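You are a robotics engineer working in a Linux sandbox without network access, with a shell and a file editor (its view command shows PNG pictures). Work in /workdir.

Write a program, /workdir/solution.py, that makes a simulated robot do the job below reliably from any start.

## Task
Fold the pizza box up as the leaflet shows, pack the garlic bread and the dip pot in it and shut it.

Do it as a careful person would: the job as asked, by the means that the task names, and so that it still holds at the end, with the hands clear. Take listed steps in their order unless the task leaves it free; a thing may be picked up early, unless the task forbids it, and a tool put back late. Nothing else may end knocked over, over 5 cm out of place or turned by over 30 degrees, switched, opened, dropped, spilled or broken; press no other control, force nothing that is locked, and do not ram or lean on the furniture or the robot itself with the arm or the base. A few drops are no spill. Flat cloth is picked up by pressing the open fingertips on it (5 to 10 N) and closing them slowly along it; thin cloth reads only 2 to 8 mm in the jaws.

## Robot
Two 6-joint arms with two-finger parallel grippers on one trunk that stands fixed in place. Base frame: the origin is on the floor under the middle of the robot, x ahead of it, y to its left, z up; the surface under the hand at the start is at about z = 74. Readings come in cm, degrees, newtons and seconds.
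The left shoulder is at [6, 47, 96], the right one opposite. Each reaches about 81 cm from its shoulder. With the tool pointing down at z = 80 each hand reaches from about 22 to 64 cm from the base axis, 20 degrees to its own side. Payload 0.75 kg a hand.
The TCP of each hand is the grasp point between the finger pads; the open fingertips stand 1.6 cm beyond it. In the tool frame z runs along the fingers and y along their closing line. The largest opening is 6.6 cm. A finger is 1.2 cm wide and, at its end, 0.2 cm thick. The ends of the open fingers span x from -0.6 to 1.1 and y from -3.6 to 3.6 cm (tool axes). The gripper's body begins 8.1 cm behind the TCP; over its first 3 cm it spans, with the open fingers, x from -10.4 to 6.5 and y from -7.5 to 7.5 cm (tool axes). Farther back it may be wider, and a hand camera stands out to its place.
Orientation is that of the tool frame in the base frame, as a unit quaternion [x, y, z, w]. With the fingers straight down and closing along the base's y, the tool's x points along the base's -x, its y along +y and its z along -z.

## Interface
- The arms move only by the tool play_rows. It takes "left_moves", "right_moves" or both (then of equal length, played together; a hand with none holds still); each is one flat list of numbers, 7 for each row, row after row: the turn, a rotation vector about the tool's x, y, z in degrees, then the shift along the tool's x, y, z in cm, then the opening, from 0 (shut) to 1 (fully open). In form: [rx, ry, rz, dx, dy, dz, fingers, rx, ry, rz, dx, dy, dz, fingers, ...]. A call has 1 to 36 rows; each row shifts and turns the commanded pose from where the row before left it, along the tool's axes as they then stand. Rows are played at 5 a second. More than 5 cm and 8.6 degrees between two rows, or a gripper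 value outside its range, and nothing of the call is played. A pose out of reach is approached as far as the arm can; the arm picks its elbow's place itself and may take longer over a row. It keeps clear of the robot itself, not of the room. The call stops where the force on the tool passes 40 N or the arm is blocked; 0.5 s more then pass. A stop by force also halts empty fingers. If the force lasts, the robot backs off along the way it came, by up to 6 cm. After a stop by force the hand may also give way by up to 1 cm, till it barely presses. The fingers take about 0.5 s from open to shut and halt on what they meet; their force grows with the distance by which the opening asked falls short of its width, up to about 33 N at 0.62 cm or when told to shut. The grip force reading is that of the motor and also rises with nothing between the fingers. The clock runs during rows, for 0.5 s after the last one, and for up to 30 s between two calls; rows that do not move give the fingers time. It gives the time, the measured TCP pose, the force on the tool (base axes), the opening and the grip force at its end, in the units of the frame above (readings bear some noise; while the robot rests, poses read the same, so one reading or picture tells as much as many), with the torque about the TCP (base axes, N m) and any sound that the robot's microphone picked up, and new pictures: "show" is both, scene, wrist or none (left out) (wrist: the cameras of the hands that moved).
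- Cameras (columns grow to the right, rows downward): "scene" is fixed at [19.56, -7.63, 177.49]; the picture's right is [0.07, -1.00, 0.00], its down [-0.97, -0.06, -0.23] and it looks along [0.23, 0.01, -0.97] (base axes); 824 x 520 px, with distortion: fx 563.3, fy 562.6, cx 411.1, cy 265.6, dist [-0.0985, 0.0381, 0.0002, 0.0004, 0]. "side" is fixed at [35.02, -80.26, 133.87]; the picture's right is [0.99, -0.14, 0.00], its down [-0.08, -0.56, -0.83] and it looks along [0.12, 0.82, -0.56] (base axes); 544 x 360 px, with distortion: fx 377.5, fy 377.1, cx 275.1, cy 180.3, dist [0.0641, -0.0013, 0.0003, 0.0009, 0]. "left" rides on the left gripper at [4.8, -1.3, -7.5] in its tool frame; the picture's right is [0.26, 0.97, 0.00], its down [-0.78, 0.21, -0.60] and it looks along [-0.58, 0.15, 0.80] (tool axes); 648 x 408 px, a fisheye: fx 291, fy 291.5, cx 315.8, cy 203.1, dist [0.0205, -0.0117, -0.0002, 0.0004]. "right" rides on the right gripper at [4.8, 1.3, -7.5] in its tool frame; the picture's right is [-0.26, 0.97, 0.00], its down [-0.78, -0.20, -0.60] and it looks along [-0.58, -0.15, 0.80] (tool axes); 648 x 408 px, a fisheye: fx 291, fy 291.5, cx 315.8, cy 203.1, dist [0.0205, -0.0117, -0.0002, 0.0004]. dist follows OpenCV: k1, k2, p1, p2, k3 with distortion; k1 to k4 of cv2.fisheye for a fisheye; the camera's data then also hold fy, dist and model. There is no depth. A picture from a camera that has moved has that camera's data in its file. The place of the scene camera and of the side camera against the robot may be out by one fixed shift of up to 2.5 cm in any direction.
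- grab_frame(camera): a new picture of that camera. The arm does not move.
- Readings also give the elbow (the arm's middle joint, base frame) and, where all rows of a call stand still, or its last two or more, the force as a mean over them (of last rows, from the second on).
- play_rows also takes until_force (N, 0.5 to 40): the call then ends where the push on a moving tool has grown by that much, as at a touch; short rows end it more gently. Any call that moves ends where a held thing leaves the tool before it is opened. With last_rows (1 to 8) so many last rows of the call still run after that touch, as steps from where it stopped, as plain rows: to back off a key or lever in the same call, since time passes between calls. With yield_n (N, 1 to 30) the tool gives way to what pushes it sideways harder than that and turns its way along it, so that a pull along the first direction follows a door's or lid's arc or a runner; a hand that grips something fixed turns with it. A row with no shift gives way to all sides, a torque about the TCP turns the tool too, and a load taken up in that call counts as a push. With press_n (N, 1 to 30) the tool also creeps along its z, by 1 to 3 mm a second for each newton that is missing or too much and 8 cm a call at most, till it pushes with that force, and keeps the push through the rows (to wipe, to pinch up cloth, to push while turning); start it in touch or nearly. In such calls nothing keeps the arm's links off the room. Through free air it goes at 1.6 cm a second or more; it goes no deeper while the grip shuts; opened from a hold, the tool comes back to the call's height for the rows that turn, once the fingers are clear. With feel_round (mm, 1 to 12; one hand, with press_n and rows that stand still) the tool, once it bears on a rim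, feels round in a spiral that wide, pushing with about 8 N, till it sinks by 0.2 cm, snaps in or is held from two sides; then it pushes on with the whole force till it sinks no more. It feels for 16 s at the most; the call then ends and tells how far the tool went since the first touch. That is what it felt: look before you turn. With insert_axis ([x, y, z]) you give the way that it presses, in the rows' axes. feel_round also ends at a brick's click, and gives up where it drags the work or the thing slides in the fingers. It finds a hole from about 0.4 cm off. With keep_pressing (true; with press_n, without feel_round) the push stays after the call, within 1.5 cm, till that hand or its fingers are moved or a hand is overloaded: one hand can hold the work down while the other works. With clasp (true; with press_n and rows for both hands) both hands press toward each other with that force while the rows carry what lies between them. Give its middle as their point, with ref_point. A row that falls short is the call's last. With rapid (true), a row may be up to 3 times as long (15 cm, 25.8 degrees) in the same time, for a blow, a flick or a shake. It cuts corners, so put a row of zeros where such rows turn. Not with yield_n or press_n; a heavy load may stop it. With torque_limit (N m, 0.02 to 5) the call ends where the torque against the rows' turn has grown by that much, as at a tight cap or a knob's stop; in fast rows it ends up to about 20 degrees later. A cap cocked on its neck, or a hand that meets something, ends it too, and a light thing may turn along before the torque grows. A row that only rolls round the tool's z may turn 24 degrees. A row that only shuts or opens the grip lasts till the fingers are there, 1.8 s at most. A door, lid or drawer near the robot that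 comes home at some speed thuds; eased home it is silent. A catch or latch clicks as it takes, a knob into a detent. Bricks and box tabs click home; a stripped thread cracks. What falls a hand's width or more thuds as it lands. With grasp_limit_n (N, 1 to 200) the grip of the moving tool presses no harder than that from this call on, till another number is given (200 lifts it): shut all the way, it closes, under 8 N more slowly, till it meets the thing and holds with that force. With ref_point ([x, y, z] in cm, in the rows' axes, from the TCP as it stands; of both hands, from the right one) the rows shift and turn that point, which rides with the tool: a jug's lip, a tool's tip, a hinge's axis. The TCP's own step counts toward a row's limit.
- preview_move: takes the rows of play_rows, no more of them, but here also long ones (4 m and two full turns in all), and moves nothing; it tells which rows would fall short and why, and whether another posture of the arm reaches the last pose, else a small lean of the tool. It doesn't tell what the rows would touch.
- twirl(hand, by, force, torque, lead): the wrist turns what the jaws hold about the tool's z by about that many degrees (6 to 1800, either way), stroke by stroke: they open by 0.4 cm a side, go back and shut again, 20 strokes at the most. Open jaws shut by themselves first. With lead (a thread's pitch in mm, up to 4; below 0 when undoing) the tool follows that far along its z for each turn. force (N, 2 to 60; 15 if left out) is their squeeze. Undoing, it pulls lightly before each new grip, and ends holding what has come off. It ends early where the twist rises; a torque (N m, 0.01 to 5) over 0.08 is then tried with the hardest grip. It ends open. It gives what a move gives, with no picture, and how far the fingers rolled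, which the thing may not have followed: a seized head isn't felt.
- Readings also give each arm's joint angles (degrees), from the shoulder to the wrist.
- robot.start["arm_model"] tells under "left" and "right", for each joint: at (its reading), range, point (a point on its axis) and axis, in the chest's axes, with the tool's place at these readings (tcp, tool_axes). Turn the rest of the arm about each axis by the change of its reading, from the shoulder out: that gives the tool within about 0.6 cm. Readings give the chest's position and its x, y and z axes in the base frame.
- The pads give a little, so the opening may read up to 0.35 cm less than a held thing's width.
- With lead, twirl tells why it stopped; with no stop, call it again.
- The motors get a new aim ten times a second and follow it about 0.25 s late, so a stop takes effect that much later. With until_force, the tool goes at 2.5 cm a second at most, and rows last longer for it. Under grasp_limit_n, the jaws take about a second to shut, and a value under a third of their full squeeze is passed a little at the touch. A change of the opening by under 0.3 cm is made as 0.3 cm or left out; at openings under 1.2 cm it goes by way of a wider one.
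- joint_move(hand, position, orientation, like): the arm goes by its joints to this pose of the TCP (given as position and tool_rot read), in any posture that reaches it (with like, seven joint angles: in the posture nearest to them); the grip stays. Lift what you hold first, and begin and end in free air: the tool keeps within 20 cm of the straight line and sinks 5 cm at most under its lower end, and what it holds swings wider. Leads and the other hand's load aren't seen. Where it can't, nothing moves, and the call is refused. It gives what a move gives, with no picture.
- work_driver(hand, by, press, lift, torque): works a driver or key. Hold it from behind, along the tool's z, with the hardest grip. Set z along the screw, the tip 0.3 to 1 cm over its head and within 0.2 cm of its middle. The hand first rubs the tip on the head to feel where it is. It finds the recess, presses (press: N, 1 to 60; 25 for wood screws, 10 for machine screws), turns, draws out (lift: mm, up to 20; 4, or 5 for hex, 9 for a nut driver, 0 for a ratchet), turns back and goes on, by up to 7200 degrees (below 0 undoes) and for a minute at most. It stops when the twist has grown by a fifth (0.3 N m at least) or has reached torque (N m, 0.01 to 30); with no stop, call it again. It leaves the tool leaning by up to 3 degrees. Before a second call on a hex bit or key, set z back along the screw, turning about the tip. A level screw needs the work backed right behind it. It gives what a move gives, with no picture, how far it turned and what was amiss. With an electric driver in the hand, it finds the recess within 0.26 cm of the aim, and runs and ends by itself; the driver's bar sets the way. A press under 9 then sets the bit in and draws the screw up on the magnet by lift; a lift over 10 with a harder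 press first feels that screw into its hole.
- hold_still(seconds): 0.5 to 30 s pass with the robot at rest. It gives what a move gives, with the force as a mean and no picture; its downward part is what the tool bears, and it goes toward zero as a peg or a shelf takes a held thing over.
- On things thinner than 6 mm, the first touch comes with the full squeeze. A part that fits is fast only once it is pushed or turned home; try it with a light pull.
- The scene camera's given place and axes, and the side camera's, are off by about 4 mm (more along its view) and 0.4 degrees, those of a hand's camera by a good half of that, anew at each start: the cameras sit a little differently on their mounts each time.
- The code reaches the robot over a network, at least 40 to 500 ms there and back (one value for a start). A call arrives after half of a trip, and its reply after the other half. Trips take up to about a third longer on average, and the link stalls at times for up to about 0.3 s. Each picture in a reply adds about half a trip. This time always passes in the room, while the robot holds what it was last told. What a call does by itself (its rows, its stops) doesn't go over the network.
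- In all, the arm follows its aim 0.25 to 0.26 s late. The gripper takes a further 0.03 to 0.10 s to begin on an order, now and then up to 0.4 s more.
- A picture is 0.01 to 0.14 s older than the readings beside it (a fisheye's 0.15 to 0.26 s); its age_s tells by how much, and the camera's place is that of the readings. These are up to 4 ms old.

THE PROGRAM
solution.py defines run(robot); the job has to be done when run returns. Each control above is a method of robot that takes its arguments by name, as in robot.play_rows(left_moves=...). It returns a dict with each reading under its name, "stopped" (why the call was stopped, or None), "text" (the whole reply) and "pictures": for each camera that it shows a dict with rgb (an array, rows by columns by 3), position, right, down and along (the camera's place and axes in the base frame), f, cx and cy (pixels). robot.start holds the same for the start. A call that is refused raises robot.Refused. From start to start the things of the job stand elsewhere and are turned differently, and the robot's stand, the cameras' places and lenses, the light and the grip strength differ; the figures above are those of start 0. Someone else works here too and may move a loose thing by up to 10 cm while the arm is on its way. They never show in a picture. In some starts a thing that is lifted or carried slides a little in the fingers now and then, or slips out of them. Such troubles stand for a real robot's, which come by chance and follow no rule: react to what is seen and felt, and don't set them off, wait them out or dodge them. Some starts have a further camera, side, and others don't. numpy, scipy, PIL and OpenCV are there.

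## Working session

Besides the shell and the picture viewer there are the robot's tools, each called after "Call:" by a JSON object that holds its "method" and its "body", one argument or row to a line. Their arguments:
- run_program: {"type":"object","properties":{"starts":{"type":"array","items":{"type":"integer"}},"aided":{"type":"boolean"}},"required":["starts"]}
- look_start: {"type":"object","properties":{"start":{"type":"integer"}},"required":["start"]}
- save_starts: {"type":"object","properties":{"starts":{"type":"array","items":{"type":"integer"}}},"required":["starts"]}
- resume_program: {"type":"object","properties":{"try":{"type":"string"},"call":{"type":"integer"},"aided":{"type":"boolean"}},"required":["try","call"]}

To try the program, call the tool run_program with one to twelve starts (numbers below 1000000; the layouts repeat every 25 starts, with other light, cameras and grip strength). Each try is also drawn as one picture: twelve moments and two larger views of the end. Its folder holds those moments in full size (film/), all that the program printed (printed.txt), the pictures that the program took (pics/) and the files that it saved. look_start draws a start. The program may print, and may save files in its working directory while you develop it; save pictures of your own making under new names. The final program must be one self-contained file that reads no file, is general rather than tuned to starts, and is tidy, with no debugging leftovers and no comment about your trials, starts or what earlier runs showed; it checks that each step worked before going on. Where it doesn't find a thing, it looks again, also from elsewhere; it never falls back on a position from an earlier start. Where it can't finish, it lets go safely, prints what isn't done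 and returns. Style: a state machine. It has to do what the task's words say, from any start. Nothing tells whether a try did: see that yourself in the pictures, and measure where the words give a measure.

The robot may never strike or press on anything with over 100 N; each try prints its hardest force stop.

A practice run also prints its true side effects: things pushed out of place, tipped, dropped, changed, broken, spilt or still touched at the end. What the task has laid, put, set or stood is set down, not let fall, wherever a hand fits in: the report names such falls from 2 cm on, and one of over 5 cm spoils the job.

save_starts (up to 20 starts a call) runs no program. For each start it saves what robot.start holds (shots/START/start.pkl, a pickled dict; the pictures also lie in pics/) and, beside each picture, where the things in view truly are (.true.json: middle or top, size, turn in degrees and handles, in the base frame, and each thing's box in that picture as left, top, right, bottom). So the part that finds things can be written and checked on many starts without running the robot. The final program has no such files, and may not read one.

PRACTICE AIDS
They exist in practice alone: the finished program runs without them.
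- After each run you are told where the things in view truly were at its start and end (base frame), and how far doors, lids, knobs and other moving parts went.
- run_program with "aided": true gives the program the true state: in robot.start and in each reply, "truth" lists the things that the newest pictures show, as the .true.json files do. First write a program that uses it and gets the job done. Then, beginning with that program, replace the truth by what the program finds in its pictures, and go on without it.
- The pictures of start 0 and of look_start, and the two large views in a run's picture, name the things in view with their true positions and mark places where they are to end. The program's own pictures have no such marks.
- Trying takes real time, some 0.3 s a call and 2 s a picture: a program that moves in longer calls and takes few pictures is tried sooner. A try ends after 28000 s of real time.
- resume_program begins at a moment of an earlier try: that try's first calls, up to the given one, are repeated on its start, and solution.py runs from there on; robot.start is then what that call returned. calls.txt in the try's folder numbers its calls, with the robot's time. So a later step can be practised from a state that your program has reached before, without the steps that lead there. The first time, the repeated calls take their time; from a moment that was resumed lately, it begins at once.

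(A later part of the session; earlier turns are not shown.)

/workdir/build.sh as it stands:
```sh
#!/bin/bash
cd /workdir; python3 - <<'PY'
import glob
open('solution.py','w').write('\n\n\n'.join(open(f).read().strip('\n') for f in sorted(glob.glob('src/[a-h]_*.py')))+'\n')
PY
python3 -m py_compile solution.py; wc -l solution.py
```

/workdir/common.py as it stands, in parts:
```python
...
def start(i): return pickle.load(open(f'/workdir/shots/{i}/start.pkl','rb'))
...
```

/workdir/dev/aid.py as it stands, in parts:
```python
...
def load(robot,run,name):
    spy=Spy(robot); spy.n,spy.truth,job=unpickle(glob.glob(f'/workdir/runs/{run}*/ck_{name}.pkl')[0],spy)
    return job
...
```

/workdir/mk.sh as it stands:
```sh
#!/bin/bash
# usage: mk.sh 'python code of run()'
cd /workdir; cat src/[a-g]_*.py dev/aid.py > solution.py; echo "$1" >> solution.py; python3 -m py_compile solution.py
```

```bash
cd /workdir && cat src/f_act.py
```

```text
# ---------------------------------------------------------------- what the hands do

SHUT = 0.3                        # opening of the fingers when they serve as one peg
PEG_END = np.array([0.52, 0.37])  # half size of that peg's end along the tool's x and y
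NO_PUSH = np.zeros(3)
FULL_GRIP = 200


def peg(R, towards):
    """Poses of the shut fingers, given by the place of their lower corner on the side 'towards'."""
    corner = PEG_END @ np.abs(towards @ R[:, :2]) * towards - PEG_END @ np.abs(R[2, :2]) * Z
    return lambda point, force=NO_PUSH: Pose(point - corner, R, SHUT, force)


def pad(R, towards, width):
    """Poses of the open fingers, given by the place of the lower corner of the pad that faces 'towards'."""
    across = R[:, 1] * np.sign(R[:, 1] @ towards)
    middle = across * width / 2 + (PEG_END[0] * abs(R[2, 0]) + 0.2 * max(0.0, across[2])) * Z
    return lambda point, force=NO_PUSH: Pose(point + middle, R, width, force)


def polar(angle, first, second):
    """The direction at an angle from the first towards the second, and the one square to it."""
    return cos(angle) * first + sin(angle) * second, cos(angle) * second - sin(angle) * first


class Hands:
    """The moves that the steps are made of. The fore hand is on the side of the front wall, the aft hand on the lid's."""

    def __init__(self, rig, eyes):
        self.rig, self.eyes = rig, eyes

    @property
    def box(self):
        return self.eyes.box

    @property
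    def aft(self):
        return self.rig.arms["left" if self.box.V[1] > 0 else "right"]

    @property
    def fore(self):
        return self.other(self.aft)

    def other(self, arm):
        return self.rig.arms["right" if arm.side > 0 else "left"]

    def own(self, arm):
        """Along the box, towards the arm's own side."""
        return self.box.V if arm is self.aft else -self.box.V

    def station(self, x, y, angle):
        """A place of the box that is given for a lid on the left, mirrored if the lid lies on the right."""
        return np.array([x, y, angle] if self.aft.side > 0 else [x, -y, 180 - angle], float)

    def go(self, arm, *poses, **options):
        self.together({arm: list(poses)}, **options)

    def together(self, paths, **options):
        if not self.rig.move(paths, **options):
            raise Failed("the robot stopped")

    def strive(self, arm, *poses, **options):
        """A move that may end at the force stop; the other hand then takes up its hold again."""
        holder = self.other(arm)
        hold = holder.goal.force
        if self.rig.move({arm: list(poses)}, **options):
            return True
        self.bear(holder, hold)
        return False

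    def bear(self, arm, force):
        """Press on, and more lightly if the robot stops at that."""
        if not any(self.rig.press(arm, share * force) for share in (1, 0.8, 0.6)):
            raise Failed("the robot stopped")

    def dwell(self, seconds):
        self.rig.take(self.rig.robot.hold_still(seconds=seconds))

    @staticmethod
    def over(arm, pose, height):
        """Waypoints to a pose: up, across and down."""
        start, end = (p.but(Z * max(0.0, TABLE + height - p.tip[2]), force=NO_PUSH) for p in (arm.goal, pose))
        return [start, *arm.across(start, end), pose]

    def travel(self, arm, pose, height=8):
        self.go(arm, *self.over(arm, pose, height), free=True)

    @staticmethod
    def aside(arm):
        """A pose out of the scene camera's way."""
        return Pose([22, arm.side * 64, TABLE + 24], DOWN, OPENING)

    def step_aside(self):
        self.together({arm: self.over(arm, self.aside(arm), 20) for arm in self.rig.arms.values()}, free=True)

    def stand_back(self, *arms):
        """Take the hands to where their cameras see the box from its ends."""
        paths = {}
        for arm in arms or self.rig.arms.values():
            height = self.box.height() + 4 if arm is self.aft else 11
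            way = unit([-0.45, arm.side, 0])
            pose = Pose([27.5, arm.side * (28 if arm is self.aft else 24), TABLE + max(14, height)], leaning(12, way, way), OPENING)
            *rise, last = self.over(arm, pose, max(10, height))
            paths[arm] = [p.but(width=arm.goal.width) for p in rise] + [last]
        self.together(paths, free=True, grasp_limit_n=FULL_GRIP)

    def stand(self, arm, point, R, force=16, height=8):
        """Hold card down on the table with the shut fingers."""
        pose = Pose(point + (CARD + 0.1) * Z, R, SHUT)
        self.travel(arm, pose.but(0.8 * Z), height)
        self.go(arm, pose, pose.but(force=-3 * Z), step=0.4)
        self.bear(arm, -force * Z)

    @staticmethod
    def relief(arm, point, most=25):
        """Slope of the fingers away from the shoulder that keeps the arm from stretching."""
        reach = (point - arm.shoulder) * [1, 1, 0]
        return unit(reach) * tan(np.clip((np.linalg.norm(reach) - 47) * 2.5, 0, most))

    def slide(self, place, force=8):
        """Push the flat blank along the table with the shut fingers of both hands: first round, then straight."""
        box = self.box
        pivot, swing = box.at(0, 9), place[2] - box.place[2]
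        turning = [np.r_[(pivot + turn(Z * a) @ (box.origin - pivot))[:2], box.place[2] + a]
                   for a in np.linspace(0, swing, 2 + int(abs(swing) / 4))]
        shifting = np.linspace(turning[-1], place, 2 + int(np.linalg.norm(place - turning[-1])))
        inward = np.clip(29 - box.at(0, 22)[0], 0, 6)
        down, along = {}, {}
        for arm, spot in ((self.fore, (0, -4, CARD)), (self.aft, (inward, 22 - inward, CARD))):
            def touch(point, push=NO_PUSH):
                return Pose(point, tool_axes(-Z + self.relief(arm, point), -X - 0.5 * unit(point - arm.shoulder)), SHUT, push)

            first = touch(box.at(*spot))
            down[arm], along[arm] = self.over(arm, first.but(0.8 * Z), 6), [first, *[first.but(force=-force * Z)] * 3]
            for places in (turning, shifting):
                points = [Box(place).at(*spot) for place in places]
                push = force * (0.6 * unit(points[-1] - points[0] + 1e-6) - Z)
                along[arm] += [touch(point, push) for point in points + points[-1:] * 2]
            along[arm] += [touch(points[-1]), touch(points[-1] + 4 * Z)]
        self.together(down, free=True)
        self.together(along, step=2)

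    def meet(self, arm, finger, edge, out, height):
        """Feel along the table for a panel's edge. Returns how far from the expected place the fingertips stop.

        Fingers that rise off the table start again with more weight; fingers that come down on the card, farther out."""
        def at(reach, level, force=NO_PUSH):
            return finger(edge + reach * out + level * Z, force)

        def felt():
            return np.array([out, Z]) @ (arm.now().tip - at(0, 0).tip)

        gap, weight, floor = 1.1, 2.5, 0
        for attempt in range(4):
            self.travel(arm, at(gap, 0.6), 1 if attempt else height)
            self.strive(arm, at(gap, 0), at(gap, -0.1, -2.5 * Z), step=0.35)
            floor = np.clip(felt()[1], -0.3, 0.2)
            self.strive(arm, at(gap - 0.2, floor, -weight * Z), at(0, floor, -weight * Z - 2 * out), step=0.35)
            reach, rise = felt() - [0, floor]
            for push in (5.5, 6.5, 7, 7.5, 8):
                if rise > 0.2 or reach < -0.9:
                    break
                before = reach
                self.strive(arm, at(min(reach, 0.3) - 0.15, floor, -weight * Z - push * out), ease=2)
                reach, rise = felt() - [0, floor]
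                if push == 8 or (push > 6 and before - reach < 0.1 and reach < 0.75 and rise < 0.2):
                    return min(reach, 0.6) * out + floor * Z
            gap, weight = (gap, weight + 0.8) if rise > 0.2 else (gap + 0.4, weight)
        return floor * Z

    def lean_on(self, arm, finger, edge, out, push):
        """Push on the edge with the full force. Returns how much farther the fingertips have come, if they had stuck short."""
        came = np.zeros(3)
        for _ in range(2):
            self.strive(arm, *[finger(edge + came, share * (-2 * Z - push * out)) for share in (0.5, 1, 1)])
            on = (finger(edge + came).tip - arm.now().tip) @ out
            if on < 0.25:
                break
            came -= min(on, 0.8) * out
        return came

    @staticmethod
    def rim(finger, hinge, out, length, angle, push, pull):
        """The fingertips at the rim of a panel that stands at the angle; they push towards the crease and pull round it."""
        along, round_ = polar(angle, out, Z)
        point = (hinge + (length - np.interp(angle, [45, 90, 130, 155], [0, 0.9, 0.8, 1.1])) * along
                 + np.interp(angle, [45, 100], [-0.1, 0.15]) * Z - np.interp(angle, [0, 90], [0, 0.15]) * round_
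                 + np.interp(angle, [45, 75, 100], [0, 0.5, 0]) * out)
        return finger(point, pull * min(1, angle / 12) * round_ - push * np.interp(angle, [20, 45, 90], [1, 0.5, 0]) * along)

    def pry(self, arm, finger, hinge, out, length, push, pull, upto, height, brace=0):
        """Lift a panel off the table by the friction of the fingertips on its edge, and let it spring back.

        The other hand holds the card down, and braces it against the push where that arm would give way."""
        holder = self.other(arm)
        hold = holder.goal.force
        hinge = hinge + self.meet(arm, finger, hinge + length * out, out, height)
        if brace:
            self.bear(holder, hold + brace * out)
        hinge = hinge + self.lean_on(arm, finger, hinge + length * out, out, push)
        lift = [self.rim(finger, hinge, out, length, a, push, pull * np.interp(a, [20, 36], [1, 0.6]))
                for a in [*np.linspace(0, upto, 7), upto]]
        clear = finger(hinge + (length + 1.5) * out + (length * sin(upto) + 0.3) * Z)
        if not self.strive(arm, *lift, clear, step=1.5):
            self.go(arm, arm.goal.but(out), clear)
        if brace:
            self.bear(holder, hold)

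    def sweep(self, arm, R, hinge, out, length, start, upto, push, last, height, heel=0):
        """Turn a panel that stands off the table up and over, and stay there till the crease has set.

        Towards the end the hand heels back by that angle, which spares it the joints' friction of reaching out."""
        finger = peg(R, -out)
        reach = length - np.interp(start, [30, 60], [0, 0.8])
        under = min(1.1, reach * sin(start)) - (length - reach) * sin(start)

        def at(angle, push, pull):
            heeled = turn(cross(Z, out) * np.interp(angle, [100, upto], [0, heel])) @ R
            return self.rim(peg(heeled, -out), hinge, out, reach, angle, push, pull).but(-np.interp(angle, [50, 90], [under, 0]) * Z)

        if start < 15:
            self.meet(arm, finger, hinge + length * out, out, height)
        else:
            self.travel(arm, at(start, 0, 0).but((1.5 + (length - reach) + 0.8 * sin(start)) * out + 0.3 * Z), height)
        angles = np.linspace(start, upto, int((upto - start) / 8) + 2)
        pulls = np.interp(angles, [start, start + 8, upto - 14, upto], [3, 4.5, 4.5, last])
        rows = [at(start, push / 2, 0), *[at(a, push, pull) for a, pull in zip(angles, pulls)]]
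        if not self.strive(arm, *rows):
            upto = min(angles, key=lambda a: np.linalg.norm(at(a, 0, 0).tip - arm.goal.tip))
        self.dwell(6)
        back = [at(a, 0, 0) for a in np.linspace(upto - 10, 0.55 * upto, 5)]
        self.go(arm, *back, back[-1].but(2.5 * out + 0.5 * Z), step=1.2)

    def haul(self, arm, grip, place):
        """Take the box by a wall and slide it to a place; grip gives the hand's pose for a box."""
        start = self.box.place
        pose = grip(self.box)
        self.travel(arm, pose.but(width=4.5))
        self.go(arm, *[pose.but(width=w) for w in (3, 1.5, 0, 0)], grasp_limit_n=22)
        self.go(arm, *[grip(Box(start + t * (place - start))) for t in np.linspace(0, 1, 5)], step=2, swing=5, free=True)
        self.eyes.expect(place)

    def side_grip(self, arm, sign, v):
        way = 1 if arm is self.aft else -1
        return lambda box: Pose(box.at(sign * 9.17, v, 2.8), leaning(25 + 3 * sign, way * box.V, -way * box.V), 0)

    @staticmethod
    def front_grip(box):
        return Pose(box.at(0, -9.3, 2), leaning(12, -box.V, -box.U), 0)

    def let_go(self, arm):
        pose = arm.goal.but(width=3.0, force=NO_PUSH)
        self.go(arm, pose, pose, pose.but(6 * Z), grasp_limit_n=FULL_GRIP)

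    def fork(self, arm, at, start, upto, up, height, wait=6):
        """Take a panel loosely between the fingers, turn it about its crease, wait, and let it spring back.

        'at' gives the hand's pose for an angle of the panel and a share of the pull."""
        first = at(start, 0)
        self.travel(arm, first.but(5 * up, width=5), height)
        self.go(arm, first.but(width=5), first.but(width=2.5), first, first,
                *[at(a, 1) for a in np.linspace(start + 5, upto, int((upto - start) / 10))], step=1.3)
        self.dwell(wait)
        back = [at(a, 0).but(width=w) for a, w in zip(np.linspace(upto - 5, 0.54 * upto, 6), (1.3, 1.4, 1.6, 1.9, 2.2, 2.4))]
        self.go(arm, *back, step=2)
        return back[-1]
```

```bash
cd /workdir && cat dev/aid.py | head -120; awk '$2>690 && $2<900' runs/136_start134/calls.txt | awk '{printf "%s:%s:%s ", $1,$2,substr($4,1,1)} END{print ""}'; ls runs/136_start134/pics | grep scene.png | tr '\n' ' '
```

```text
# ---- dev tools (practice only)
import pickle, glob, time, sys, os
np.set_printoptions(precision=1, suppress=True, linewidth=200)
DETAIL=open('detail.txt','w',buffering=1)
def det(*a): print(*a,file=DETAIL)
class Spy:
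    def __init__(s,r): s.r=r; s.n=0; s.truth={t['name']:t for t in r.start.get('truth') or []}; s.Refused=r.Refused; s.start=r.start; s.time=0; s.last=r.start; s.seen=set()
    def __getattr__(s,a):
        f=getattr(s.r,a)
        def call(**k):
            s.n+=1; r=f(**k); s.time=r.get('time',s.time)
            if 'left_position' in r: s.last=r
            s.truth.update({t['name']:t for t in r.get('truth') or []})
            if r.get('stopped'): det('   STOP',s.n,r['stopped'][:110])
            for l in r['text'].split('\n'):
                if any(w in l for w in('sound','heard','click','thud')): det('   SOUND',s.n,l[:120])
                elif a!='preview_move' and not re.match(r'(time|left_|right_|left joints|right joints|taken|chest|picture|truth|stop|$)',l) and l[:25] not in s.seen: s.seen.add(l[:25]); det('   TEXT',s.n,l[:260])
            return r
        return call
def _make(n): return object.__new__(globals()[n])
class Pk(pickle.Pickler):
    def persistent_id(s,o): return 'make' if o is _make else 'spy' if isinstance(o,Spy) else None
    def reducer_override(s,o):
        n=type(o).__name__
        if not isinstance(o,type) and globals().get(n) is type(o) and type(o).__module__==Spy.__module__: return _make,(n,),o.__dict__
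        return NotImplemented
def ckpt(job,name):
    spy=job.rig.robot
    with open(f'ck_{name}.pkl','wb') as f: Pk(f).dump((spy.n,spy.truth,job))
    det('CKPT',name,spy.n)
def unpickle(path,spy=None):
    class U(pickle.Unpickler):
        def persistent_load(s,i): return _make if i=='make' else spy
    return U(open(path,'rb')).load()
def load(robot,run,name):
    spy=Spy(robot); spy.n,spy.truth,job=unpickle(glob.glob(f'/workdir/runs/{run}*/ck_{name}.pkl')[0],spy)
    return job
def short(k): return ''.join(w[0] for w in k.split()) if ' ' in k else k
def brief(b): return ' '.join(f"{short(k)}={v:.0f}" for k,v in b.angles.items() if abs(v)>.9)+' @%.1f,%.1f,%.0f'%tuple(b.place)
def true_box(eyes):
    T=eyes.rig.robot.truth; b=T['pizza box']; c=np.array(b['centre'][:2]); yaw=(b['yaw']+90)%360-90
    if 'pizza box lid' in T and abs(T['pizza box back wall']['now'])<20:
        d=np.array(T['pizza box lid']['centre'][:2])-c; a=(np.degrees(np.arctan2(-d[0],d[1]))+90)%360-90
        if abs(a-yaw)<.8: yaw=a
    box=Box([*(c+eyes.shift),yaw]); m=box.V[1]>0; ang={}
    for k,n in {'front wall':'front','wall top':'top','inner wall':'inner','back wall':'back','lid':'lid','lid flap':'flap'}.items():
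        if 'pizza box '+k in T: ang[n]=T['pizza box '+k]['now']
    for lr,nf in (('left','near' if m else 'far'),('right','far' if m else 'near')):
        for k,n in (('side','side'),('front ear','front ear'),('back ear','back ear'),('lid wing','wing')):
            if f'pizza box {lr} {k}' in T: ang[f'{nf} {n}']=T[f'pizza box {lr} {k}']['now']
    return Box(box.place,ang)
def true_thing(eyes,name):
    t=eyes.rig.robot.truth[name]; return Thing(name,np.r_[np.array(t['centre'][:2])+eyes.shift,t['foot_top_z'][0]],t['yaw'])
SHOTS=[]; PICS=True
_picture=Rig.picture
def picture(s,camera):
    p=s.robot.grab_frame(camera=camera)['pictures'][camera]
    SHOTS.append((s.robot.n,camera,{k:v for k,v in p.items() if k!='rgb'},{a.name:(a.q,a.width) for a in s.arms.values()}))
    return View(camera,p,s.arms.get(camera))
Rig.picture=picture
def record(eyes,**k):
    k.update(n=eyes.rig.robot.n,shots=list(SHOTS),truth=dict(eyes.rig.robot.truth),errors=eyes.errors); SHOTS.clear()
    if eyes.box is not None: b=true_box(eyes); k.update(true=(b.place,b.angles),shift=eyes.shift)
    with open('looks.pkl','ab') as f: pickle.dump(k,f)
    def survey(s):
        share=Eyes.survey(s); s.shift=s.box.place[:2]-s.rig.robot.truth['pizza box']['centre'][:2]
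        det('cal %.2f'%share,s.shift,*[np.round(s.errors[h][6:],1) for h in HANDS]); record(s,kind='survey',place=s.box.place); return share
    def look(s,ranges):
        prior,doubt=s.box,s.doubt; b=Eyes.look(s,ranges); t=true_box(s); w=caller()
        record(s,kind='look',ranges=ranges,prior=(prior.place,prior.angles),doubt=doubt,where=w)
        dp=b.place-t.place; bad={k:b.angles[k]-t.angles[k] for k in CREASES if abs(b.angles[k]-t.angles[k])>(2.5 if k in ranges else 6)}
        det(s.rig.robot.n,'   LOOK',w,'[%.2f %.2f %.1f]'%tuple(dp),' '.join(f"{short(k)}={t.angles[k]:.0f}{d:+.0f}" for k,d in bad.items()))
        worst={k:d for k,d in bad.items() if abs(d)>(8 if k not in('top','inner','flap') else 20)}
        worst={k:d for k,d in worst.items() if not(s.rig.robot.truth['pizza box front wall']['now']>80 and 'front ear' in k)}
        if worst or abs(dp[:2]).max()>.4 or abs(dp[2])>1.3: print('  ?',s.rig.robot.n,w,'[%.1f %.1f %.1f]'%tuple(dp),' '.join(f"{short(k)}={t.angles[k]:.0f}{d:+.0f}" for k,d in worst.items()))
        return b
    def told(s,name,th,arm):
        record(s,kind='find',name=name,arm=arm,where=caller()); t=true_thing(s,name)
        det(s.rig.robot.n,'   FIND',name,arm,th and np.round([(th.centre-t.centre)@t.along,(th.centre-t.centre)@t.across,(th.angle-t.angle+90)%180-90],2)); return th
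    def find(s,name,arm=None): return s.told(name,Eyes.find(s,name,arm),arm and arm.name)
    def close_up(s,thing,arm): return s.told(thing.name,Eyes.close_up(s,thing,arm),arm.name)
class TrueEyes(RealEyes):
    def look(s,ranges): s.box=true_box(s); return s.box
    def find(s,name): return true_thing(s,name)
    def close_up(s,thing,arm): return true_thing(s,thing.name)
def caller(skip=('go','together','dwell','<lambda>','look','see_lid','find','told','close_up','note','travel','strive')):
    f=sys._getframe(2)
    while f.f_code.co_name in skip: f=f.f_back
    return f.f_code.co_name
def info(arm): return f"d{arm.posture(arm.now())[1]:.0f}p{arm.q[4]:.0f}"
class DevJob(Job):
    shown={}; stop_at=None
    def note(s,arms=(),tag=None):
        if s.eyes.box is None: return
        spy=s.rig.robot; b=true_box(s.eyes); ch={k:v for k,v in b.angles.items() if abs(v-s.shown.get(k,0))>1.2}; s.shown={**s.shown,**ch}
        det(spy.n,tag or caller(),*[f"{a.name[0]}{np.round((a.now().tip-a.goal.tip)@b.axes,1)} F{np.linalg.norm(spy.last[a.name+'_contact_force']):.0f} {info(a)}"+(f' w{a.width:.1f}' if a.goal.width not in(SHUT,OPENING) else '') for a in arms],
              ' '.join(f"{short(k)}={v:.0f}" for k,v in ch.items()),'@%.1f,%.1f,%.0f'%tuple(b.place))
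    def together(s,paths,**k):
        try: Job.together(s,paths,**k)
        finally: s.note(() if k.get('free') else paths)
    def strive(s,arm,*a,**k):
        ok=Job.strive(s,arm,*a,**k); s.note((arm,s.other(arm)))
        if not ok: s.tries.append('!')
        return ok
    def dwell(s,t): Job.dwell(s,t); s.note((),'dwelt')
def wrap(name):
    def state(s):
        spy=s.rig.robot; s.count=getattr(s,'count',{}); k=s.count[name]=s.count.get(name,0)+1
        if name==s.stop_at: return 'done'
        ckpt(s,name+(str(k) if k>1 else '')); n=spy.n; s.tries=[]
        try: return getattr(Job,name)(s)
        finally:
            b=true_box(s.eyes); ch={k:v for k,v in b.angles.items() if abs(v-s.__dict__.get('told',{}).get(k,0))>5}; s.told={**s.__dict__.get('told',{}),**ch}
            if name not in('survey','make_room'): print(name,n,' '.join(s.tries),'|',' '.join(f"{short(k)}={v:.0f}" for k,v in ch.items()))
    setattr(DevJob,name,state)
for _n in STATES: wrap(_n)
def tally(name,f):
    def g(s,*a,**k):
        try: return getattr(Job,name)(s,*a,**k)
401:690.4:p 402:691.8:p 403:693.4:p 404:694.6:p 405:695.9:p 406:697.4:p 407:699.0:p 408:700.3:p 409:701.7:p 410:706.2:p 411:706.4:g 412:706.9:g 413:707.2:g 414:707.6:g 415:710.4:p 416:711.8:p 417:713.4:p 418:714.8:p 419:716.2:p 420:717.8:p 421:719.1:p 422:720.5:p 423:722.2:p 424:723.6:p 425:725.0:p 426:726.7:p 427:728.1:p 428:729.5:p 429:733.9:p 430:734.2:g 431:734.6:g 432:735.0:g 433:735.4:g 434:738.2:p 435:739.7:p 436:741.2:p 437:742.6:p 438:744.0:p 439:745.6:p 440:747.0:p 441:748.6:p 442:750.1:p 443:751.5:p 444:753.0:p 445:754.6:p 446:756.1:p 447:757.4:p 448:761.9:p 449:762.1:g 450:762.5:g 451:762.9:g 452:763.4:g 453:766.3:p 454:767.6:p 455:769.2:p 456:770.6:p 457:772.0:p 458:773.5:p 459:774.9:p 460:776.3:p 461:777.9:p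 462:779.3:p 463:780.6:p 464:782.3:p 465:783.7:p 466:785.0:p 467:789.4:p 468:789.7:g 469:790.1:g 470:790.5:g 471:790.9:g 472:794.2:p 473:795.6:p 474:797.2:p 475:798.6:p 476:799.9:p 477:801.5:p 478:802.9:p 479:804.3:p 480:805.9:p 481:807.2:p 482:808.6:p 483:810.2:p 484:811.4:p 485:812.6:p 486:814.0:p 487:818.4:p 488:818.7:g 489:819.1:g 490:819.4:g 491:819.9:g 492:822.7:p 493:824.0:p 494:825.6:p 495:827.0:p 496:828.4:p 497:830.0:p 498:831.4:p 499:832.7:p 500:834.3:p 501:835.7:p 502:837.0:p 503:838.6:p 504:839.9:p 505:841.1:p 506:842.3:p 507:843.7:p 508:848.0:p 509:848.3:g 510:848.8:g 511:849.2:g 512:849.6:g 513:852.4:p 514:856.9:p 515:862.7:h 516:865.9:p 517:866.2:g 518:866.6:g 519:867.1:g 520:867.5:g 521:873.6:p 522:873.9:g 523:874.3:g 524:874.8:g 525:875.2:g 526:877.2:j 527:878.1:j 528:879.9:p 529:881.7:p 530:883.3:p 531:883.6:g 532:884.0:g 533:884.4:g 534:884.8:g 535:890.8:p 536:892.2:p 537:893.4:p 538:893.6:g 539:894.0:g 540:894.5:g 541:895.0:g 542:898.8:p 
000_scene.png 005_scene.png 027_scene.png 031_scene.png 032_scene.png 033_scene.png 051_scene.png 059_scene.png 066_scene.png 073_scene.png 079_scene.png 087_scene.png 100_scene.png 112_scene.png 124_scene.png 135_scene.png 139_scene.png 146_scene.png 160_scene.png 174_scene.png 188_scene.png 198_scene.png 206_scene.png 220_scene.png 227_scene.png 241_scene.png 248_scene.png 261_scene.png 268_scene.png 281_scene.png 289_scene.png 296_scene.png 307_scene.png 318_scene.png 330_scene.png 340_scene.png 348_scene.png 355_scene.png 364_scene.png 373_scene.png 380_scene.png 389_scene.png 417_scene.png 424_scene.png 444_scene.png 463_scene.png 482_scene.png 501_scene.png 521_scene.png 542_scene.png 550_scene.png 555_scene.png 564_scene.png 571_scene.png 579_scene.png 587_scene.png 594_scene.png 607_scene.png 611_scene.png 627_scene.png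 631_scene.png 638_scene.png 642_scene.png 655_scene.png 664_scene.png 675_scene.png 684_scene.png 695_scene.png 704_scene.png 715_scene.png 723_scene.png 728_scene.png 737_scene.png 744_scene.png 752_scene.png 757_scene.png 766_scene.png 773_scene.png 781_scene.png 786_scene.png 795_scene.png 802_scene.png 810_scene.png 815_scene.png 824_scene.png 831_scene.png 839_scene.png 844_scene.png 
```

```bash
cd /workdir && python3 - <<'PY'
import cv2,numpy as np
d='runs/136_start134/pics/'
ims=[]
for n in (417,424,463,521,542,550,555,564,579,587,594,607):
    s=cv2.imread(d+f'{n:03d}_scene.png')
    c=cv2.resize(s[230:420,220:540],None,fx=1.3,fy=1.3); cv2.putText(c,str(n),(4,16),0,.6,(0,255,255),2); ims.append(c)
cv2.imwrite('/tmp/m.png',np.vstack([np.hstack(ims[i:i+3]) for i in range(0,12,3)]))
PY
```

```text
(no output)
```

View /tmp/m.png

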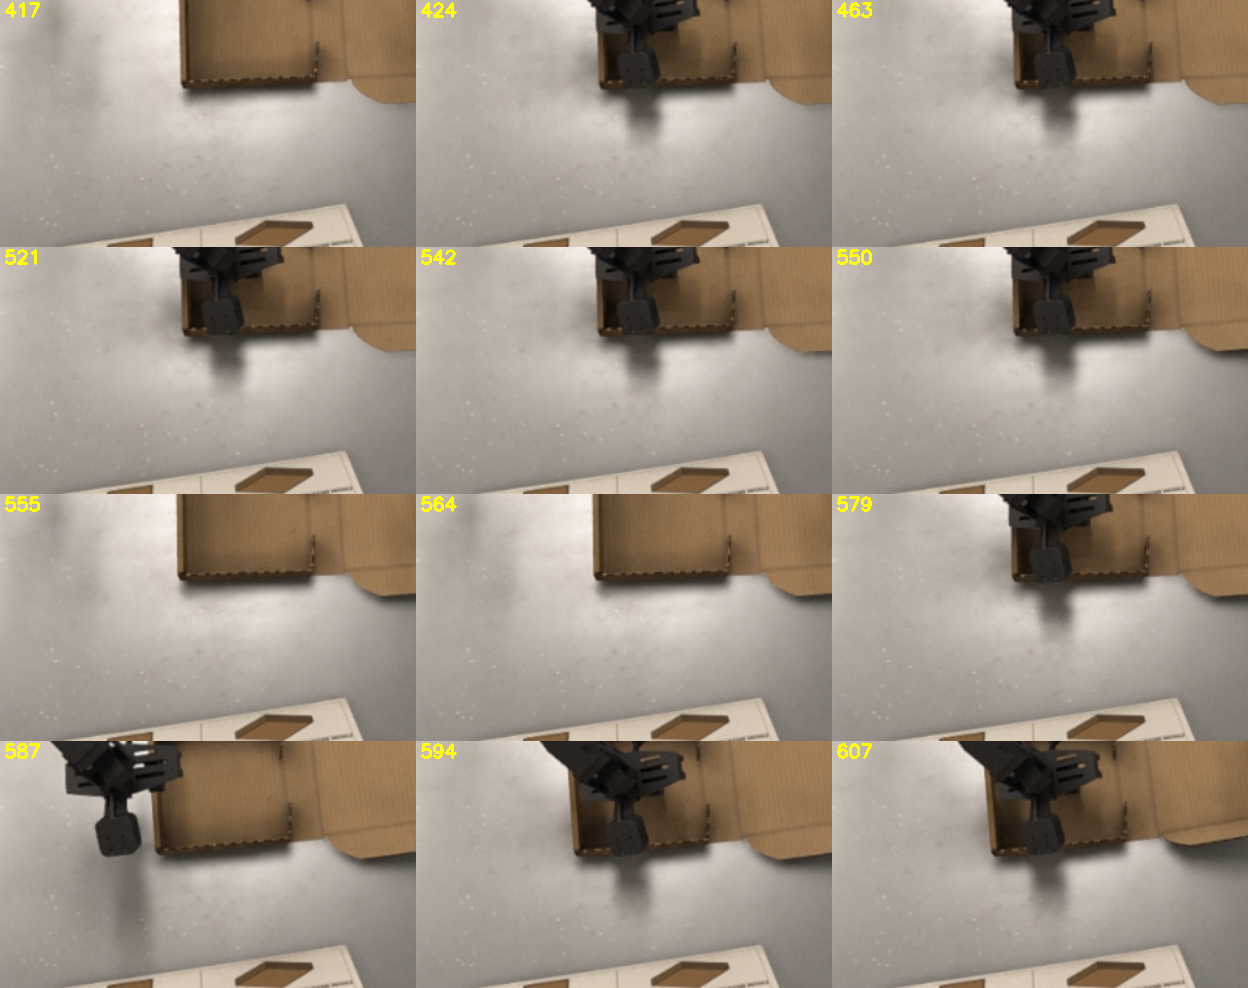

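```bash
cd /workdir && sed -n 120,200p dev/aid.py; python3 - <<'PY'
import glob,pickle,re,os
import numpy as np
for f in sorted(glob.glob('runs/1[12]*_start*/looks.pkl')):
    L=[]
    with open(f,'rb') as h:
        while True:
            try: L.append(pickle.load(h))
            except EOFError: break
    out=[]
    prev=None
    for k in L:
        if k.get('kind')=='look' and k.get('where')=='back_wall' and prev is not None and 'true' in k:
            a=k['true'][1]; p=prev['true'][1]
            out.append('[n%.0f f%.0f -> n%.0f f%.0f back %.0f lid %.0f]'%(p['near back ear'],p['far back ear'],a['near back ear'],a['far back ear'],a['back'],a['lid']))
        if 'true' in k: prev=k
    if out: print(f.split('/')[1],*out)
PY
./mk.sh 'def run(robot):
 fresh(robot).run()'
```

```text
        try: return getattr(Job,name)(s,*a,**k)
        finally: s.tries.append(f(true_box(s.eyes),s))
    setattr(DevJob,name,g)
tally('pry',lambda b,s:'p%.0f'%max([0]+[v for k,v in b.angles.items() if v<35 and 'ear' not in k.split()]))
tally('sweep',lambda b,s:'S'); tally('slide',lambda b,s:'%.0f,%.0f,%.0f'%tuple(b.place)); tally('fork',lambda b,s:'F')
def fresh(robot,eyes=RealEyes):
    rig=Rig(Spy(robot)); return DevJob(rig,eyes(rig))
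111_start10 [n87 f89 -> n88 f89 back 37 lid 4] [n87 f88 -> n88 f89 back 19 lid 4] [n88 f89 -> n88 f89 back 23 lid 4]
111_start11 [n88 f90 -> n89 f90 back 34 lid 8] [n88 f89 -> n88 f89 back 20 lid 6]
111_start12 [n87 f90 -> n88 f90 back 35 lid 6] [n87 f90 -> n88 f90 back 19 lid 5] [n88 f90 -> n88 f90 back 22 lid 5]
112_start11 [n89 f87 -> n89 f87 back 1 lid 12] [n89 f87 -> n89 f87 back 1 lid 13] [n89 f87 -> n89 f87 back 1 lid 13]
112_start14 [n89 f88 -> n89 f88 back 0 lid 11] [n89 f88 -> n89 f88 back 0 lid 12] [n89 f88 -> n89 f88 back 0 lid 12]
112_start15 [n88 f88 -> n88 f88 back 36 lid 5] [n88 f88 -> n88 f88 back 21 lid 5]
113_start11 [n88 f86 -> n88 f88 back 35 lid 6] [n88 f88 -> n88 f88 back 19 lid 5]
113_start13 [n87 f85 -> n87 f86 back 35 lid 6] [n87 f85 -> n87 f85 back 19 lid 5]
113_start14 [n88 f86 -> n89 f89 back 34 lid 8] [n88 f88 -> n88 f88 back 20 lid 6]
113_start16 [n89 f83 -> n89 f88 back 33 lid 9] [n89 f88 -> n89 f88 back 20 lid 6]
120_start0 [n89 f89 -> n89 f89 back 34 lid 9] [n88 f89 -> n88 f89 back 20 lid 6]
120_start1 [n89 f90 -> n89 f90 back 35 lid 6] [n89 f90 -> n89 f90 back 20 lid 6]
120_start2 [n90 f84 -> n90 f89 back 33 lid 9] [n90 f89 -> n90 f89 back 20 lid 6]
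122_start3 [n88 f89 -> n89 f89 back 35 lid 5] [n88 f89 -> n88 f89 back 19 lid 5]
122_start4 [n88 f83 -> n89 f87 back 34 lid 8] [n88 f87 -> n88 f87 back 20 lid 6]
122_start5 [n89 f88 -> n89 f88 back 35 lid 7] [n88 f88 -> n88 f88 back 19 lid 6]
122_start6 [n88 f84 -> n89 f88 back 35 lid 6] [n88 f87 -> n89 f88 back 19 lid 5]
122_start7 [n87 f90 -> n88 f90 back 36 lid 5] [n87 f89 -> n88 f89 back 20 lid 5]
122_start9 [n87 f89 -> n87 f89 back 31 lid 11] [n87 f88 -> n87 f88 back 22 lid 7]
129_start10 [n87 f88 -> n88 f88 back 36 lid 5] [n87 f87 -> n88 f88 back 19 lid 4]
129_start12 [n89 f88 -> n89 f89 back 33 lid 9] [n89 f88 -> n89 f88 back 20 lid 6]
129_start17 [n89 f88 -> n89 f88 back 36 lid 6] [n89 f87 -> n89 f88 back 20 lid 5]
129_start8 [n87 f84 -> n88 f88 back 35 lid 6] [n87 f88 -> n88 f88 back 20 lid 5]
```

Call:
{"method": "run_program", "body": {
  "starts": [134],
  "aided": true
}}

```text
start 134: the program ran to its end; ended at 1111 s after 626 calls; force stops 1, the hardest at 40 N; side effects: none; picture: runs/137_start134/film.png
truly, at the start (base frame, cm): pizza box middle [42.1, -0.1, 74.1], turned 7.0 degrees; garlic bread middle [64.8, 45.7, 75.2], turned 167.0 degrees; pizza box inside top [42.1, 0.0, 74.3], turned 7.0 degrees; dip pot middle [50.8, -39.4, 75.1], turned 18.0 degrees; pizza box left back ear middle [29.1, 10.4, 74.1], turned to 0.0 degrees (shut 90.0, open 0.0); pizza box left side middle [30.6, -1.6, 74.1], turned to 0.0 degrees (shut 90.0, open 0.0); pizza box left front ear middle [32.1, -13.7, 74.1], turned to -0.0 degrees (shut 90.0, open 0.0); pizza box left lid wing middle [28.6, 22.4, 74.1], turned to 0.0 degrees (shut 90.0, open 0.0); pizza box back wall middle [40.6, 11.9, 74.1], turned to -0.0 degrees (shut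 90.0, open 0.0); pizza box front wall middle [43.6, -12.2, 74.1], turned to -0.0 degrees (shut 90.0, open 0.0); pizza box lid middle [39.2, 23.4, 74.1], turned to 0.0 degrees (shut 90.0, open 0.0); pizza box wall top middle [44.0, -14.9, 74.1], turned to -0.0 degrees (shut 90.0, open 0.0); pizza box inner wall middle [44.3, -17.7, 74.1], turned to 0.0 degrees (shut 90.0, open 0.0); pizza box right back ear middle [52.1, 13.3, 74.1], turned to 0.0 degrees (shut 90.0, open 0.0); pizza box lid flap middle [37.8, 34.5, 74.1], turned to 0.0 degrees (shut 90.0, open 0.0); pizza box right lid wing middle [49.7, 25.0, 74.1], turned to 0.0 degrees (shut 90.0, open 0.0)
truly, at the end (base frame, cm): pizza box middle [37.8, -1.6, 74.1], turned 2.0 degrees; pizza box inside top [37.8, -1.5, 74.3], turned 2.0 degrees; pizza box wall top middle [38.2, -11.0, 79.0], turned to 91.9 degrees (shut 90.0, open 0.0); pizza box front wall middle [38.2, -11.3, 76.6], turned to 89.4 degrees (shut 90.0, open 0.0); pizza box inner wall middle [38.2, -10.6, 76.6], turned to 87.5 degrees (shut 90.0, open 0.0); pizza box lid flap middle [38.2, -10.2, 76.4], turned to 85.0 degrees (shut 90.0, open 0.0); pizza box left side middle [28.7, -2.0, 76.6], turned to 89.9 degrees (shut 90.0, open 0.0); pizza box left lid wing middle [29.5, -1.6, 76.8], turned to 101.1 degrees (shut 90.0, open 0.0); pizza box back wall middle [37.4, 8.1, 76.6], turned to 87.6 degrees (shut 90.0, open 0.0); pizza box lid middle [37.8, -0.9, 78.7], turned to 94.4 degrees (shut 90.0, open 0.0); pizza box right lid wing middle [46.1, -0.8, 76.8], turned to 101.4 degrees (shut 90.0, open 0.0); pizza box right side middle [47.0, -1.2, 76.6], turned to 89.9 degrees (shut 90.0, open 0.0)
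truly, parts that move: pizza box left back ear turns from 90 (shut) to 0 (open) degrees: 0 at the start, -34.3 to 149.9 on the way, 89.4 at the end; pizza box left side turns from 90 (shut) to 0 (open) degrees: 0 at the start, 0 to 148.6 on the way, 89.9 at the end; pizza box left front ear turns from 90 (shut) to 0 (open) degrees: -0 at the start, -35.6 to 145.4 on the way, 89.6 at the end; pizza box left lid wing turns from 90 (shut) to 0 (open) degrees: 0 at the start, 0 to 172 on the way, 101.1 at the end; pizza box back wall turns from 90 (shut) to 0 (open) degrees: -0 at the start, -1.2 to 90.5 on the way, 87.6 at the end; pizza box front wall turns from 90 (shut) to 0 (open) degrees: -0 at the start, -0 to 90.5 on the way, 89.4 at the end; pizza box lid turns from 90 (shut) to 0 (open) degrees: 0 at the start, -0.4 to 94.5 on the way, 94.4 at the end; pizza box wall top turns from 90 (shut) to 0 (open) degrees: -0 at the start, -0.1 to 116.5 on the way, 91.9 at the end
position 41 43,-8,-12 41,-9,-14 40,-8,-16 | 
sides 64 p3 p12 p19 S p3 p13 p24 S | ns=87 nfe=-16 nbe=-13 fs=88 ffe=-25 fbe=-25
ears 181 F F F F | nfe=86 nbe=88 ffe=84 fbe=90
hook 257 p1 p8 S | front=10 top=67
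front_wall 324  | front=90 top=83 inner=96 ffe=90
back_wall 365 ! p4 | back=29 lid=6
wings 404 F F | back=0 nw=46 fw=38
crease_wings 454 S S | top=90 inner=89 nw=102 fw=102
back_wall 498  | back=19
flap 520 F | back=14 flap=58
pack 535  | 
shut 586  | back=88 lid=94 flap=85
The box is folded, packed and shut.
```

```bash
cd /workdir && cat > solution.py <<'EOF'
import numpy as np, cv2
def run(robot):
    T={}
    for cam in ('scene','side','left','right'):
        r=robot.grab_frame(camera=cam)
        T.update({t['name']:t for t in r.get('truth') or []})
    print({k.replace('pizza box ',''):t.get('now',t.get('centre')) for k,t in T.items()})
    for k in ('left_position','left_contact_force','left_gripper_width','right_position','right_contact_force'): print(k,robot.start.get(k))
EOF
sed -n 505,520p runs/136_start134/calls.txt
```

```text
505 841.1 s play_rows
506 842.3 s play_rows
507 843.7 s play_rows
508 848.0 s play_rows
509 848.3 s grab_frame
510 848.8 s grab_frame
511 849.2 s grab_frame
512 849.6 s grab_frame
513 852.4 s play_rows
514 856.9 s play_rows
515 862.7 s hold_still
516 865.9 s play_rows
517 866.2 s grab_frame
518 866.6 s grab_frame
519 867.1 s grab_frame
520 867.5 s grab_frame
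```

Call:
{"method": "resume_program", "body": {
  "try": "136_start134",
  "call": 514,
  "aided": true
}}

```text
start 134: the program ran to its end; ended at 859 s after 4 calls; force stops 0; side effects: pizza box is still touched; picture: runs/138_start134/film.png
truly, at the start (base frame, cm): pizza box middle [42.1, -0.1, 74.1], turned 7.0 degrees; garlic bread middle [64.8, 45.7, 75.2], turned 167.0 degrees; pizza box inside top [42.1, 0.0, 74.3], turned 7.0 degrees; dip pot middle [50.8, -39.4, 75.1], turned 18.0 degrees; pizza box left back ear middle [29.1, 10.4, 74.1], turned to 0.0 degrees (shut 90.0, open 0.0); pizza box left side middle [30.6, -1.6, 74.1], turned to 0.0 degrees (shut 90.0, open 0.0); pizza box left front ear middle [32.1, -13.7, 74.1], turned to -0.0 degrees (shut 90.0, open 0.0); pizza box left lid wing middle [28.6, 22.4, 74.1], turned to 0.0 degrees (shut 90.0, open 0.0); pizza box back wall middle [40.6, 11.9, 74.1], turned to -0.0 degrees (shut 90.0, open 0.0); pizza box front wall middle [43.6, -12.2, 74.1], turned to -0.0 degrees (shut 90.0, open 0.0); pizza box lid middle [39.2, 23.4, 74.1], turned to 0.0 degrees (shut 90.0, open 0.0); pizza box wall top middle [44.0, -14.9, 74.1], turned to -0.0 degrees (shut 90.0, open 0.0); pizza box inner wall middle [44.3, -17.7, 74.1], turned to 0.0 degrees (shut 90.0, open 0.0); pizza box right back ear middle [52.1, 13.3, 74.1], turned to 0.0 degrees (shut 90.0, open 0.0); pizza box lid flap middle [37.8, 34.5, 74.1], turned to 0.0 degrees (shut 90.0, open 0.0); pizza box right lid wing middle [49.7, 25.0, 74.1], turned to 0.0 degrees (shut 90.0, open 0.0)
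truly, at the end (base frame, cm): pizza box middle [35.3, 3.8, 74.1], turned -1.0 degrees; garlic bread middle [64.8, 45.7, 75.2], turned 167.0 degrees; pizza box inside top [35.3, 4.0, 74.3], turned -1.0 degrees; dip pot middle [56.9, -48.9, 75.1], turned 18.0 degrees; pizza box left side middle [26.1, 3.9, 76.6], turned to 90.2 degrees (shut 90.0, open 0.0); pizza box right side middle [44.5, 3.7, 76.6], turned to 88.7 degrees (shut 90.0, open 0.0); pizza box inner wall middle [35.2, -5.2, 76.7], turned to 97.2 degrees (shut 90.0, open 0.0); pizza box left back ear middle [29.0, 13.3, 76.6], turned to 88.6 degrees (shut 90.0, open 0.0); pizza box front wall middle [35.2, -5.9, 76.6], turned to 89.5 degrees (shut 90.0, open 0.0); pizza box right back ear middle [41.9, 13.4, 76.7], turned to 82.0 degrees (shut 90.0, open 0.0); pizza box wall top middle [35.2, -5.5, 79.1], turned to 81.9 degrees (shut 90.0, open 0.0); pizza box back wall middle [35.4, 15.9, 74.3], turned to 3.3 degrees (shut 90.0, open 0.0); pizza box left front ear middle [29.0, -5.5, 76.6], turned to 89.6 degrees (shut 90.0, open 0.0); pizza box lid middle [35.5, 27.2, 76.7], turned to 11.2 degrees (shut 90.0, open 0.0); pizza box left lid wing middle [24.9, 27.7, 76.8], turned to 0.1 degrees (shut 90.0, open 0.0); pizza box right lid wing middle [46.1, 27.5, 76.8], turned to 0.1 degrees (shut 90.0, open 0.0)
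truly, parts that move: pizza box left back ear turns from 90 (shut) to 0 (open) degrees: 0 at the start, -34.9 to 150.2 on the way, 88.6 at the end; pizza box left side turns from 90 (shut) to 0 (open) degrees: 0 at the start, 0 to 149.3 on the way, 90.2 at the end; pizza box left front ear turns from 90 (shut) to 0 (open) degrees: -0 at the start, -39.1 to 146.1 on the way, 89.6 at the end; pizza box left lid wing turns from 90 (shut) to 0 (open) degrees: 0 at the start, 0 to 0.1 on the way, 0.1 at the end; pizza box back wall turns from 90 (shut) to 0 (open) degrees: -0 at the start, -0.3 to 3.3 on the way, 3.3 at the end; pizza box front wall turns from 90 (shut) to 0 (open) degrees: -0 at the start, -0 to 90.7 on the way, 89.5 at the end; pizza box lid turns from 90 (shut) to 0 (open) degrees: 0 at the start, 0 to 11.2 on the way, 11.2 at the end; pizza box wall top turns from 90 (shut) to 0 (open) degrees: -0 at the start, -0 to 117.5 on the way, 81.9 at the end
{'pizza box': [35.3, 3.8, 74.1], 'garlic bread': [64.8, 45.7, 75.2], 'inside': None, 'dip pot': [56.9, -48.9, 75.1], 'left side': 90.2, 'right side': 88.7, 'inner wall': 97.2, 'left back ear': 88.6, 'front wall': 89.5, 'right back ear': 82.0, 'wall top': 81.9, 'back wall': 3.3, 'left front ear': 89.6, 'right front ear': 89.7, 'lid': 11.2, 'left lid wing': 0.1, 'right lid wing': 0.1}
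left_position [36.35, 8.96, 101.17]
left_contact_force [-9.1, 9.4, -3.0]
left_gripper_width 2.0
right_position [35.61, 4.73, 76.14]
right_contact_force [0.0, -1.2, 20.1]
```

```bash
cd /workdir && ./build.sh; for r in 113_start16 120_start2 122_start4 122_start6 129_start8 137_start134 122_start5; do echo == $r; grep -E "fbe=" runs/$r/detail.txt | grep -v LOOK | sed -e 's/\[[^]]*\]//g' | awk '{s=$1" "$2; for(i=3;i<=NF;i++) if($i~/^fbe=/) s=s" "$i; printf "%s | ", s} END{print ""}' | sed -e 's/.*fork fbe=-[0-9]* |//' | cut -c1-900; done; sed -n 268,330p src/e_eyes.py
```

```text
2010 solution.py
== 113_start16
124 sweep fbe=-9 | 125 dwelt fbe=-39 | 126 sweep fbe=-17 | 229 fork fbe=150 | 231 fork fbe=88 | 248 fork fbe=83 | 365 back_wall fbe=89 | 557 lower_lid fbe=90 | 
== 120_start2
120 sweep fbe=-10 | 121 dwelt fbe=-45 | 122 sweep fbe=-20 | 240 fork fbe=152 | 242 fork fbe=90 | 251 haul fbe=88 | 259 fork fbe=85 | 482 back_wall fbe=89 | 
== 122_start4
127 sweep fbe=-10 | 128 dwelt fbe=-45 | 129 sweep fbe=-19 | 360 fork fbe=148 | 362 fork fbe=87 | 379 fork fbe=84 | 568 back_wall fbe=89 | 570 back_wall fbe=87 | 751 lower_lid fbe=90 | 
== 122_start6
129 sweep fbe=-12 | 130 dwelt fbe=-33 | 131 sweep fbe=-14 | 500 fork fbe=149 | 502 fork fbe=88 | 519 fork fbe=86 | 549 meet fbe=84 | 648 back_wall fbe=89 | 650 back_wall fbe=88 | 842 lower_lid fbe=90 | 
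== 129_start8
115 sweep fbe=-9 | 116 dwelt fbe=-35 | 117 sweep fbe=-15 | 220 fork fbe=150 | 222 fork fbe=88 | 239 fork fbe=85 | 383 back_wall fbe=89 | 464 let_go fbe=88 | 
== 137_start134
115 sweep fbe=-10 | 116 dwelt fbe=-54 | 117 sweep fbe=-25 | 229 fork fbe=152 | 231 fork fbe=90 | 
== 122_start5
119 sweep fbe=-11 | 120 dwelt fbe=-61 | 121 sweep fbe=-28 | 699 fork fbe=150 | 701 fork fbe=88 | 1145 lower_lid fbe=90 | 
        J = np.stack([misfit(x + 0.01 * way) - error for way in np.eye(len(x))], 1) / 0.01
        step = np.zeros(len(x))
        for _ in range(4):
            trust = 0.25 / (1 + ((error + J @ step) / (3 * slack)) ** 2)
            normal = (J.T * trust) @ J + np.diag(prior ** -2.0)
            step = -np.linalg.solve(normal, (J.T * trust) @ error + x / prior ** 2)
        x = x + step
    return boxed(x)


# ---------------------------------------------------------------- seeing

# The coloured part of each thing: length, width, squareness and height over its underside.
SHAPES = {"garlic bread": (14.2, 5.4, 2.8, 0.9), "dip pot": (4.3, 4.3, 2.0, 2.25)}
# Where the left hand looks at the flat blank from: fingertips (y from the blank's middle), the tool's z and x.
LOOKOUTS = (((36, 20, 26), (0, -0.1, -1), (-1, -0.2, 0)), ((34, 16, 16), (0, -0.6, -1), (-1, 0.5, 0)),
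            ((32, 17, 20), (0.1, -0.7, -1), (-0.2, 1, 0)), ((42, 22, 14), (0.2, -0.3, -1), (0.6, 1, 0)),
            ((30, 24, 22), (0.4, -0.2, -1), (-1, 1, 0)))


class Thing:
    """The bread or the pot: the middle of its underside and the way its length lies."""

    def __init__(self, name, centre, angle):
        self.name, self.centre, self.angle = name, np.asarray(centre, float), angle
        self.length, self.width, self.squareness, self.level = SHAPES[name]
        self.along, self.across, _ = turn(Z * angle).T

    def ends(self):
        return [turn(Z * a) @ self.along for a in range(0, 360, 180 if self.length > self.width else 30)]

    def outline(self):
        """Points round its coloured part, anticlockwise."""
        a = np.arange(2.5, 360, 5)[:, None]
        x, y = (np.sign(f(a)) * np.abs(f(a)) ** (2 / self.squareness) for f in (cos, sin))
        return self.centre + self.level * Z + self.along * x * self.length / 2 + self.across * y * self.width / 2

    def distance(self, other):
        swing = np.linalg.norm(cross(self.along, other.along)) * (self.length - self.width) / 2
        return np.linalg.norm(self.centre - other.centre) + swing


def tint(view, name):
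    """How much each pixel has of the thing's colour: over 0 where it is the thing's rather than the card's or the table's."""
    if name == "dip pot":
        return (view.green - 0.055) / 0.035
    return (view.brown - 0.185) / 0.025


def spot_thing(sight, name):
    """Where the thing's shape fits its colour best, and how well."""
    cell, half = 0.4, 24
    evidence = (np.clip(tint(sight.view, name), -1, 1) * sight.clear).astype(np.float32)
    evidence = table_map(sight.camera, evidence, cell, TABLE + SHAPES[name][3])
    best = (-np.inf, None)
    for angle in range(0, 180, 6) if name == "garlic bread" else (0,):
        shape = np.zeros((2 * half + 1, 2 * half + 1), np.uint8)
        cv2.fillPoly(shape, [np.round((Thing(name, 0 * X, angle).outline()[:, 1::-1] / cell + half) * 16).astype(np.int32)], 1, shift=4)
        ring = cv2.dilate(shape, np.ones((7, 7), np.uint8)) - shape
        pattern = (0.65 * shape / shape.sum() - 0.35 * ring / ring.sum()).astype(np.float32)
        _, fit, _, (j, i) = cv2.minMaxLoc(cv2.matchTemplate(evidence, pattern, cv2.TM_CCORR))
        if fit > best[0]:
            best = (fit, Thing(name, [(i + half) * cell, (j + half) * cell - 80, TABLE], angle))
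```

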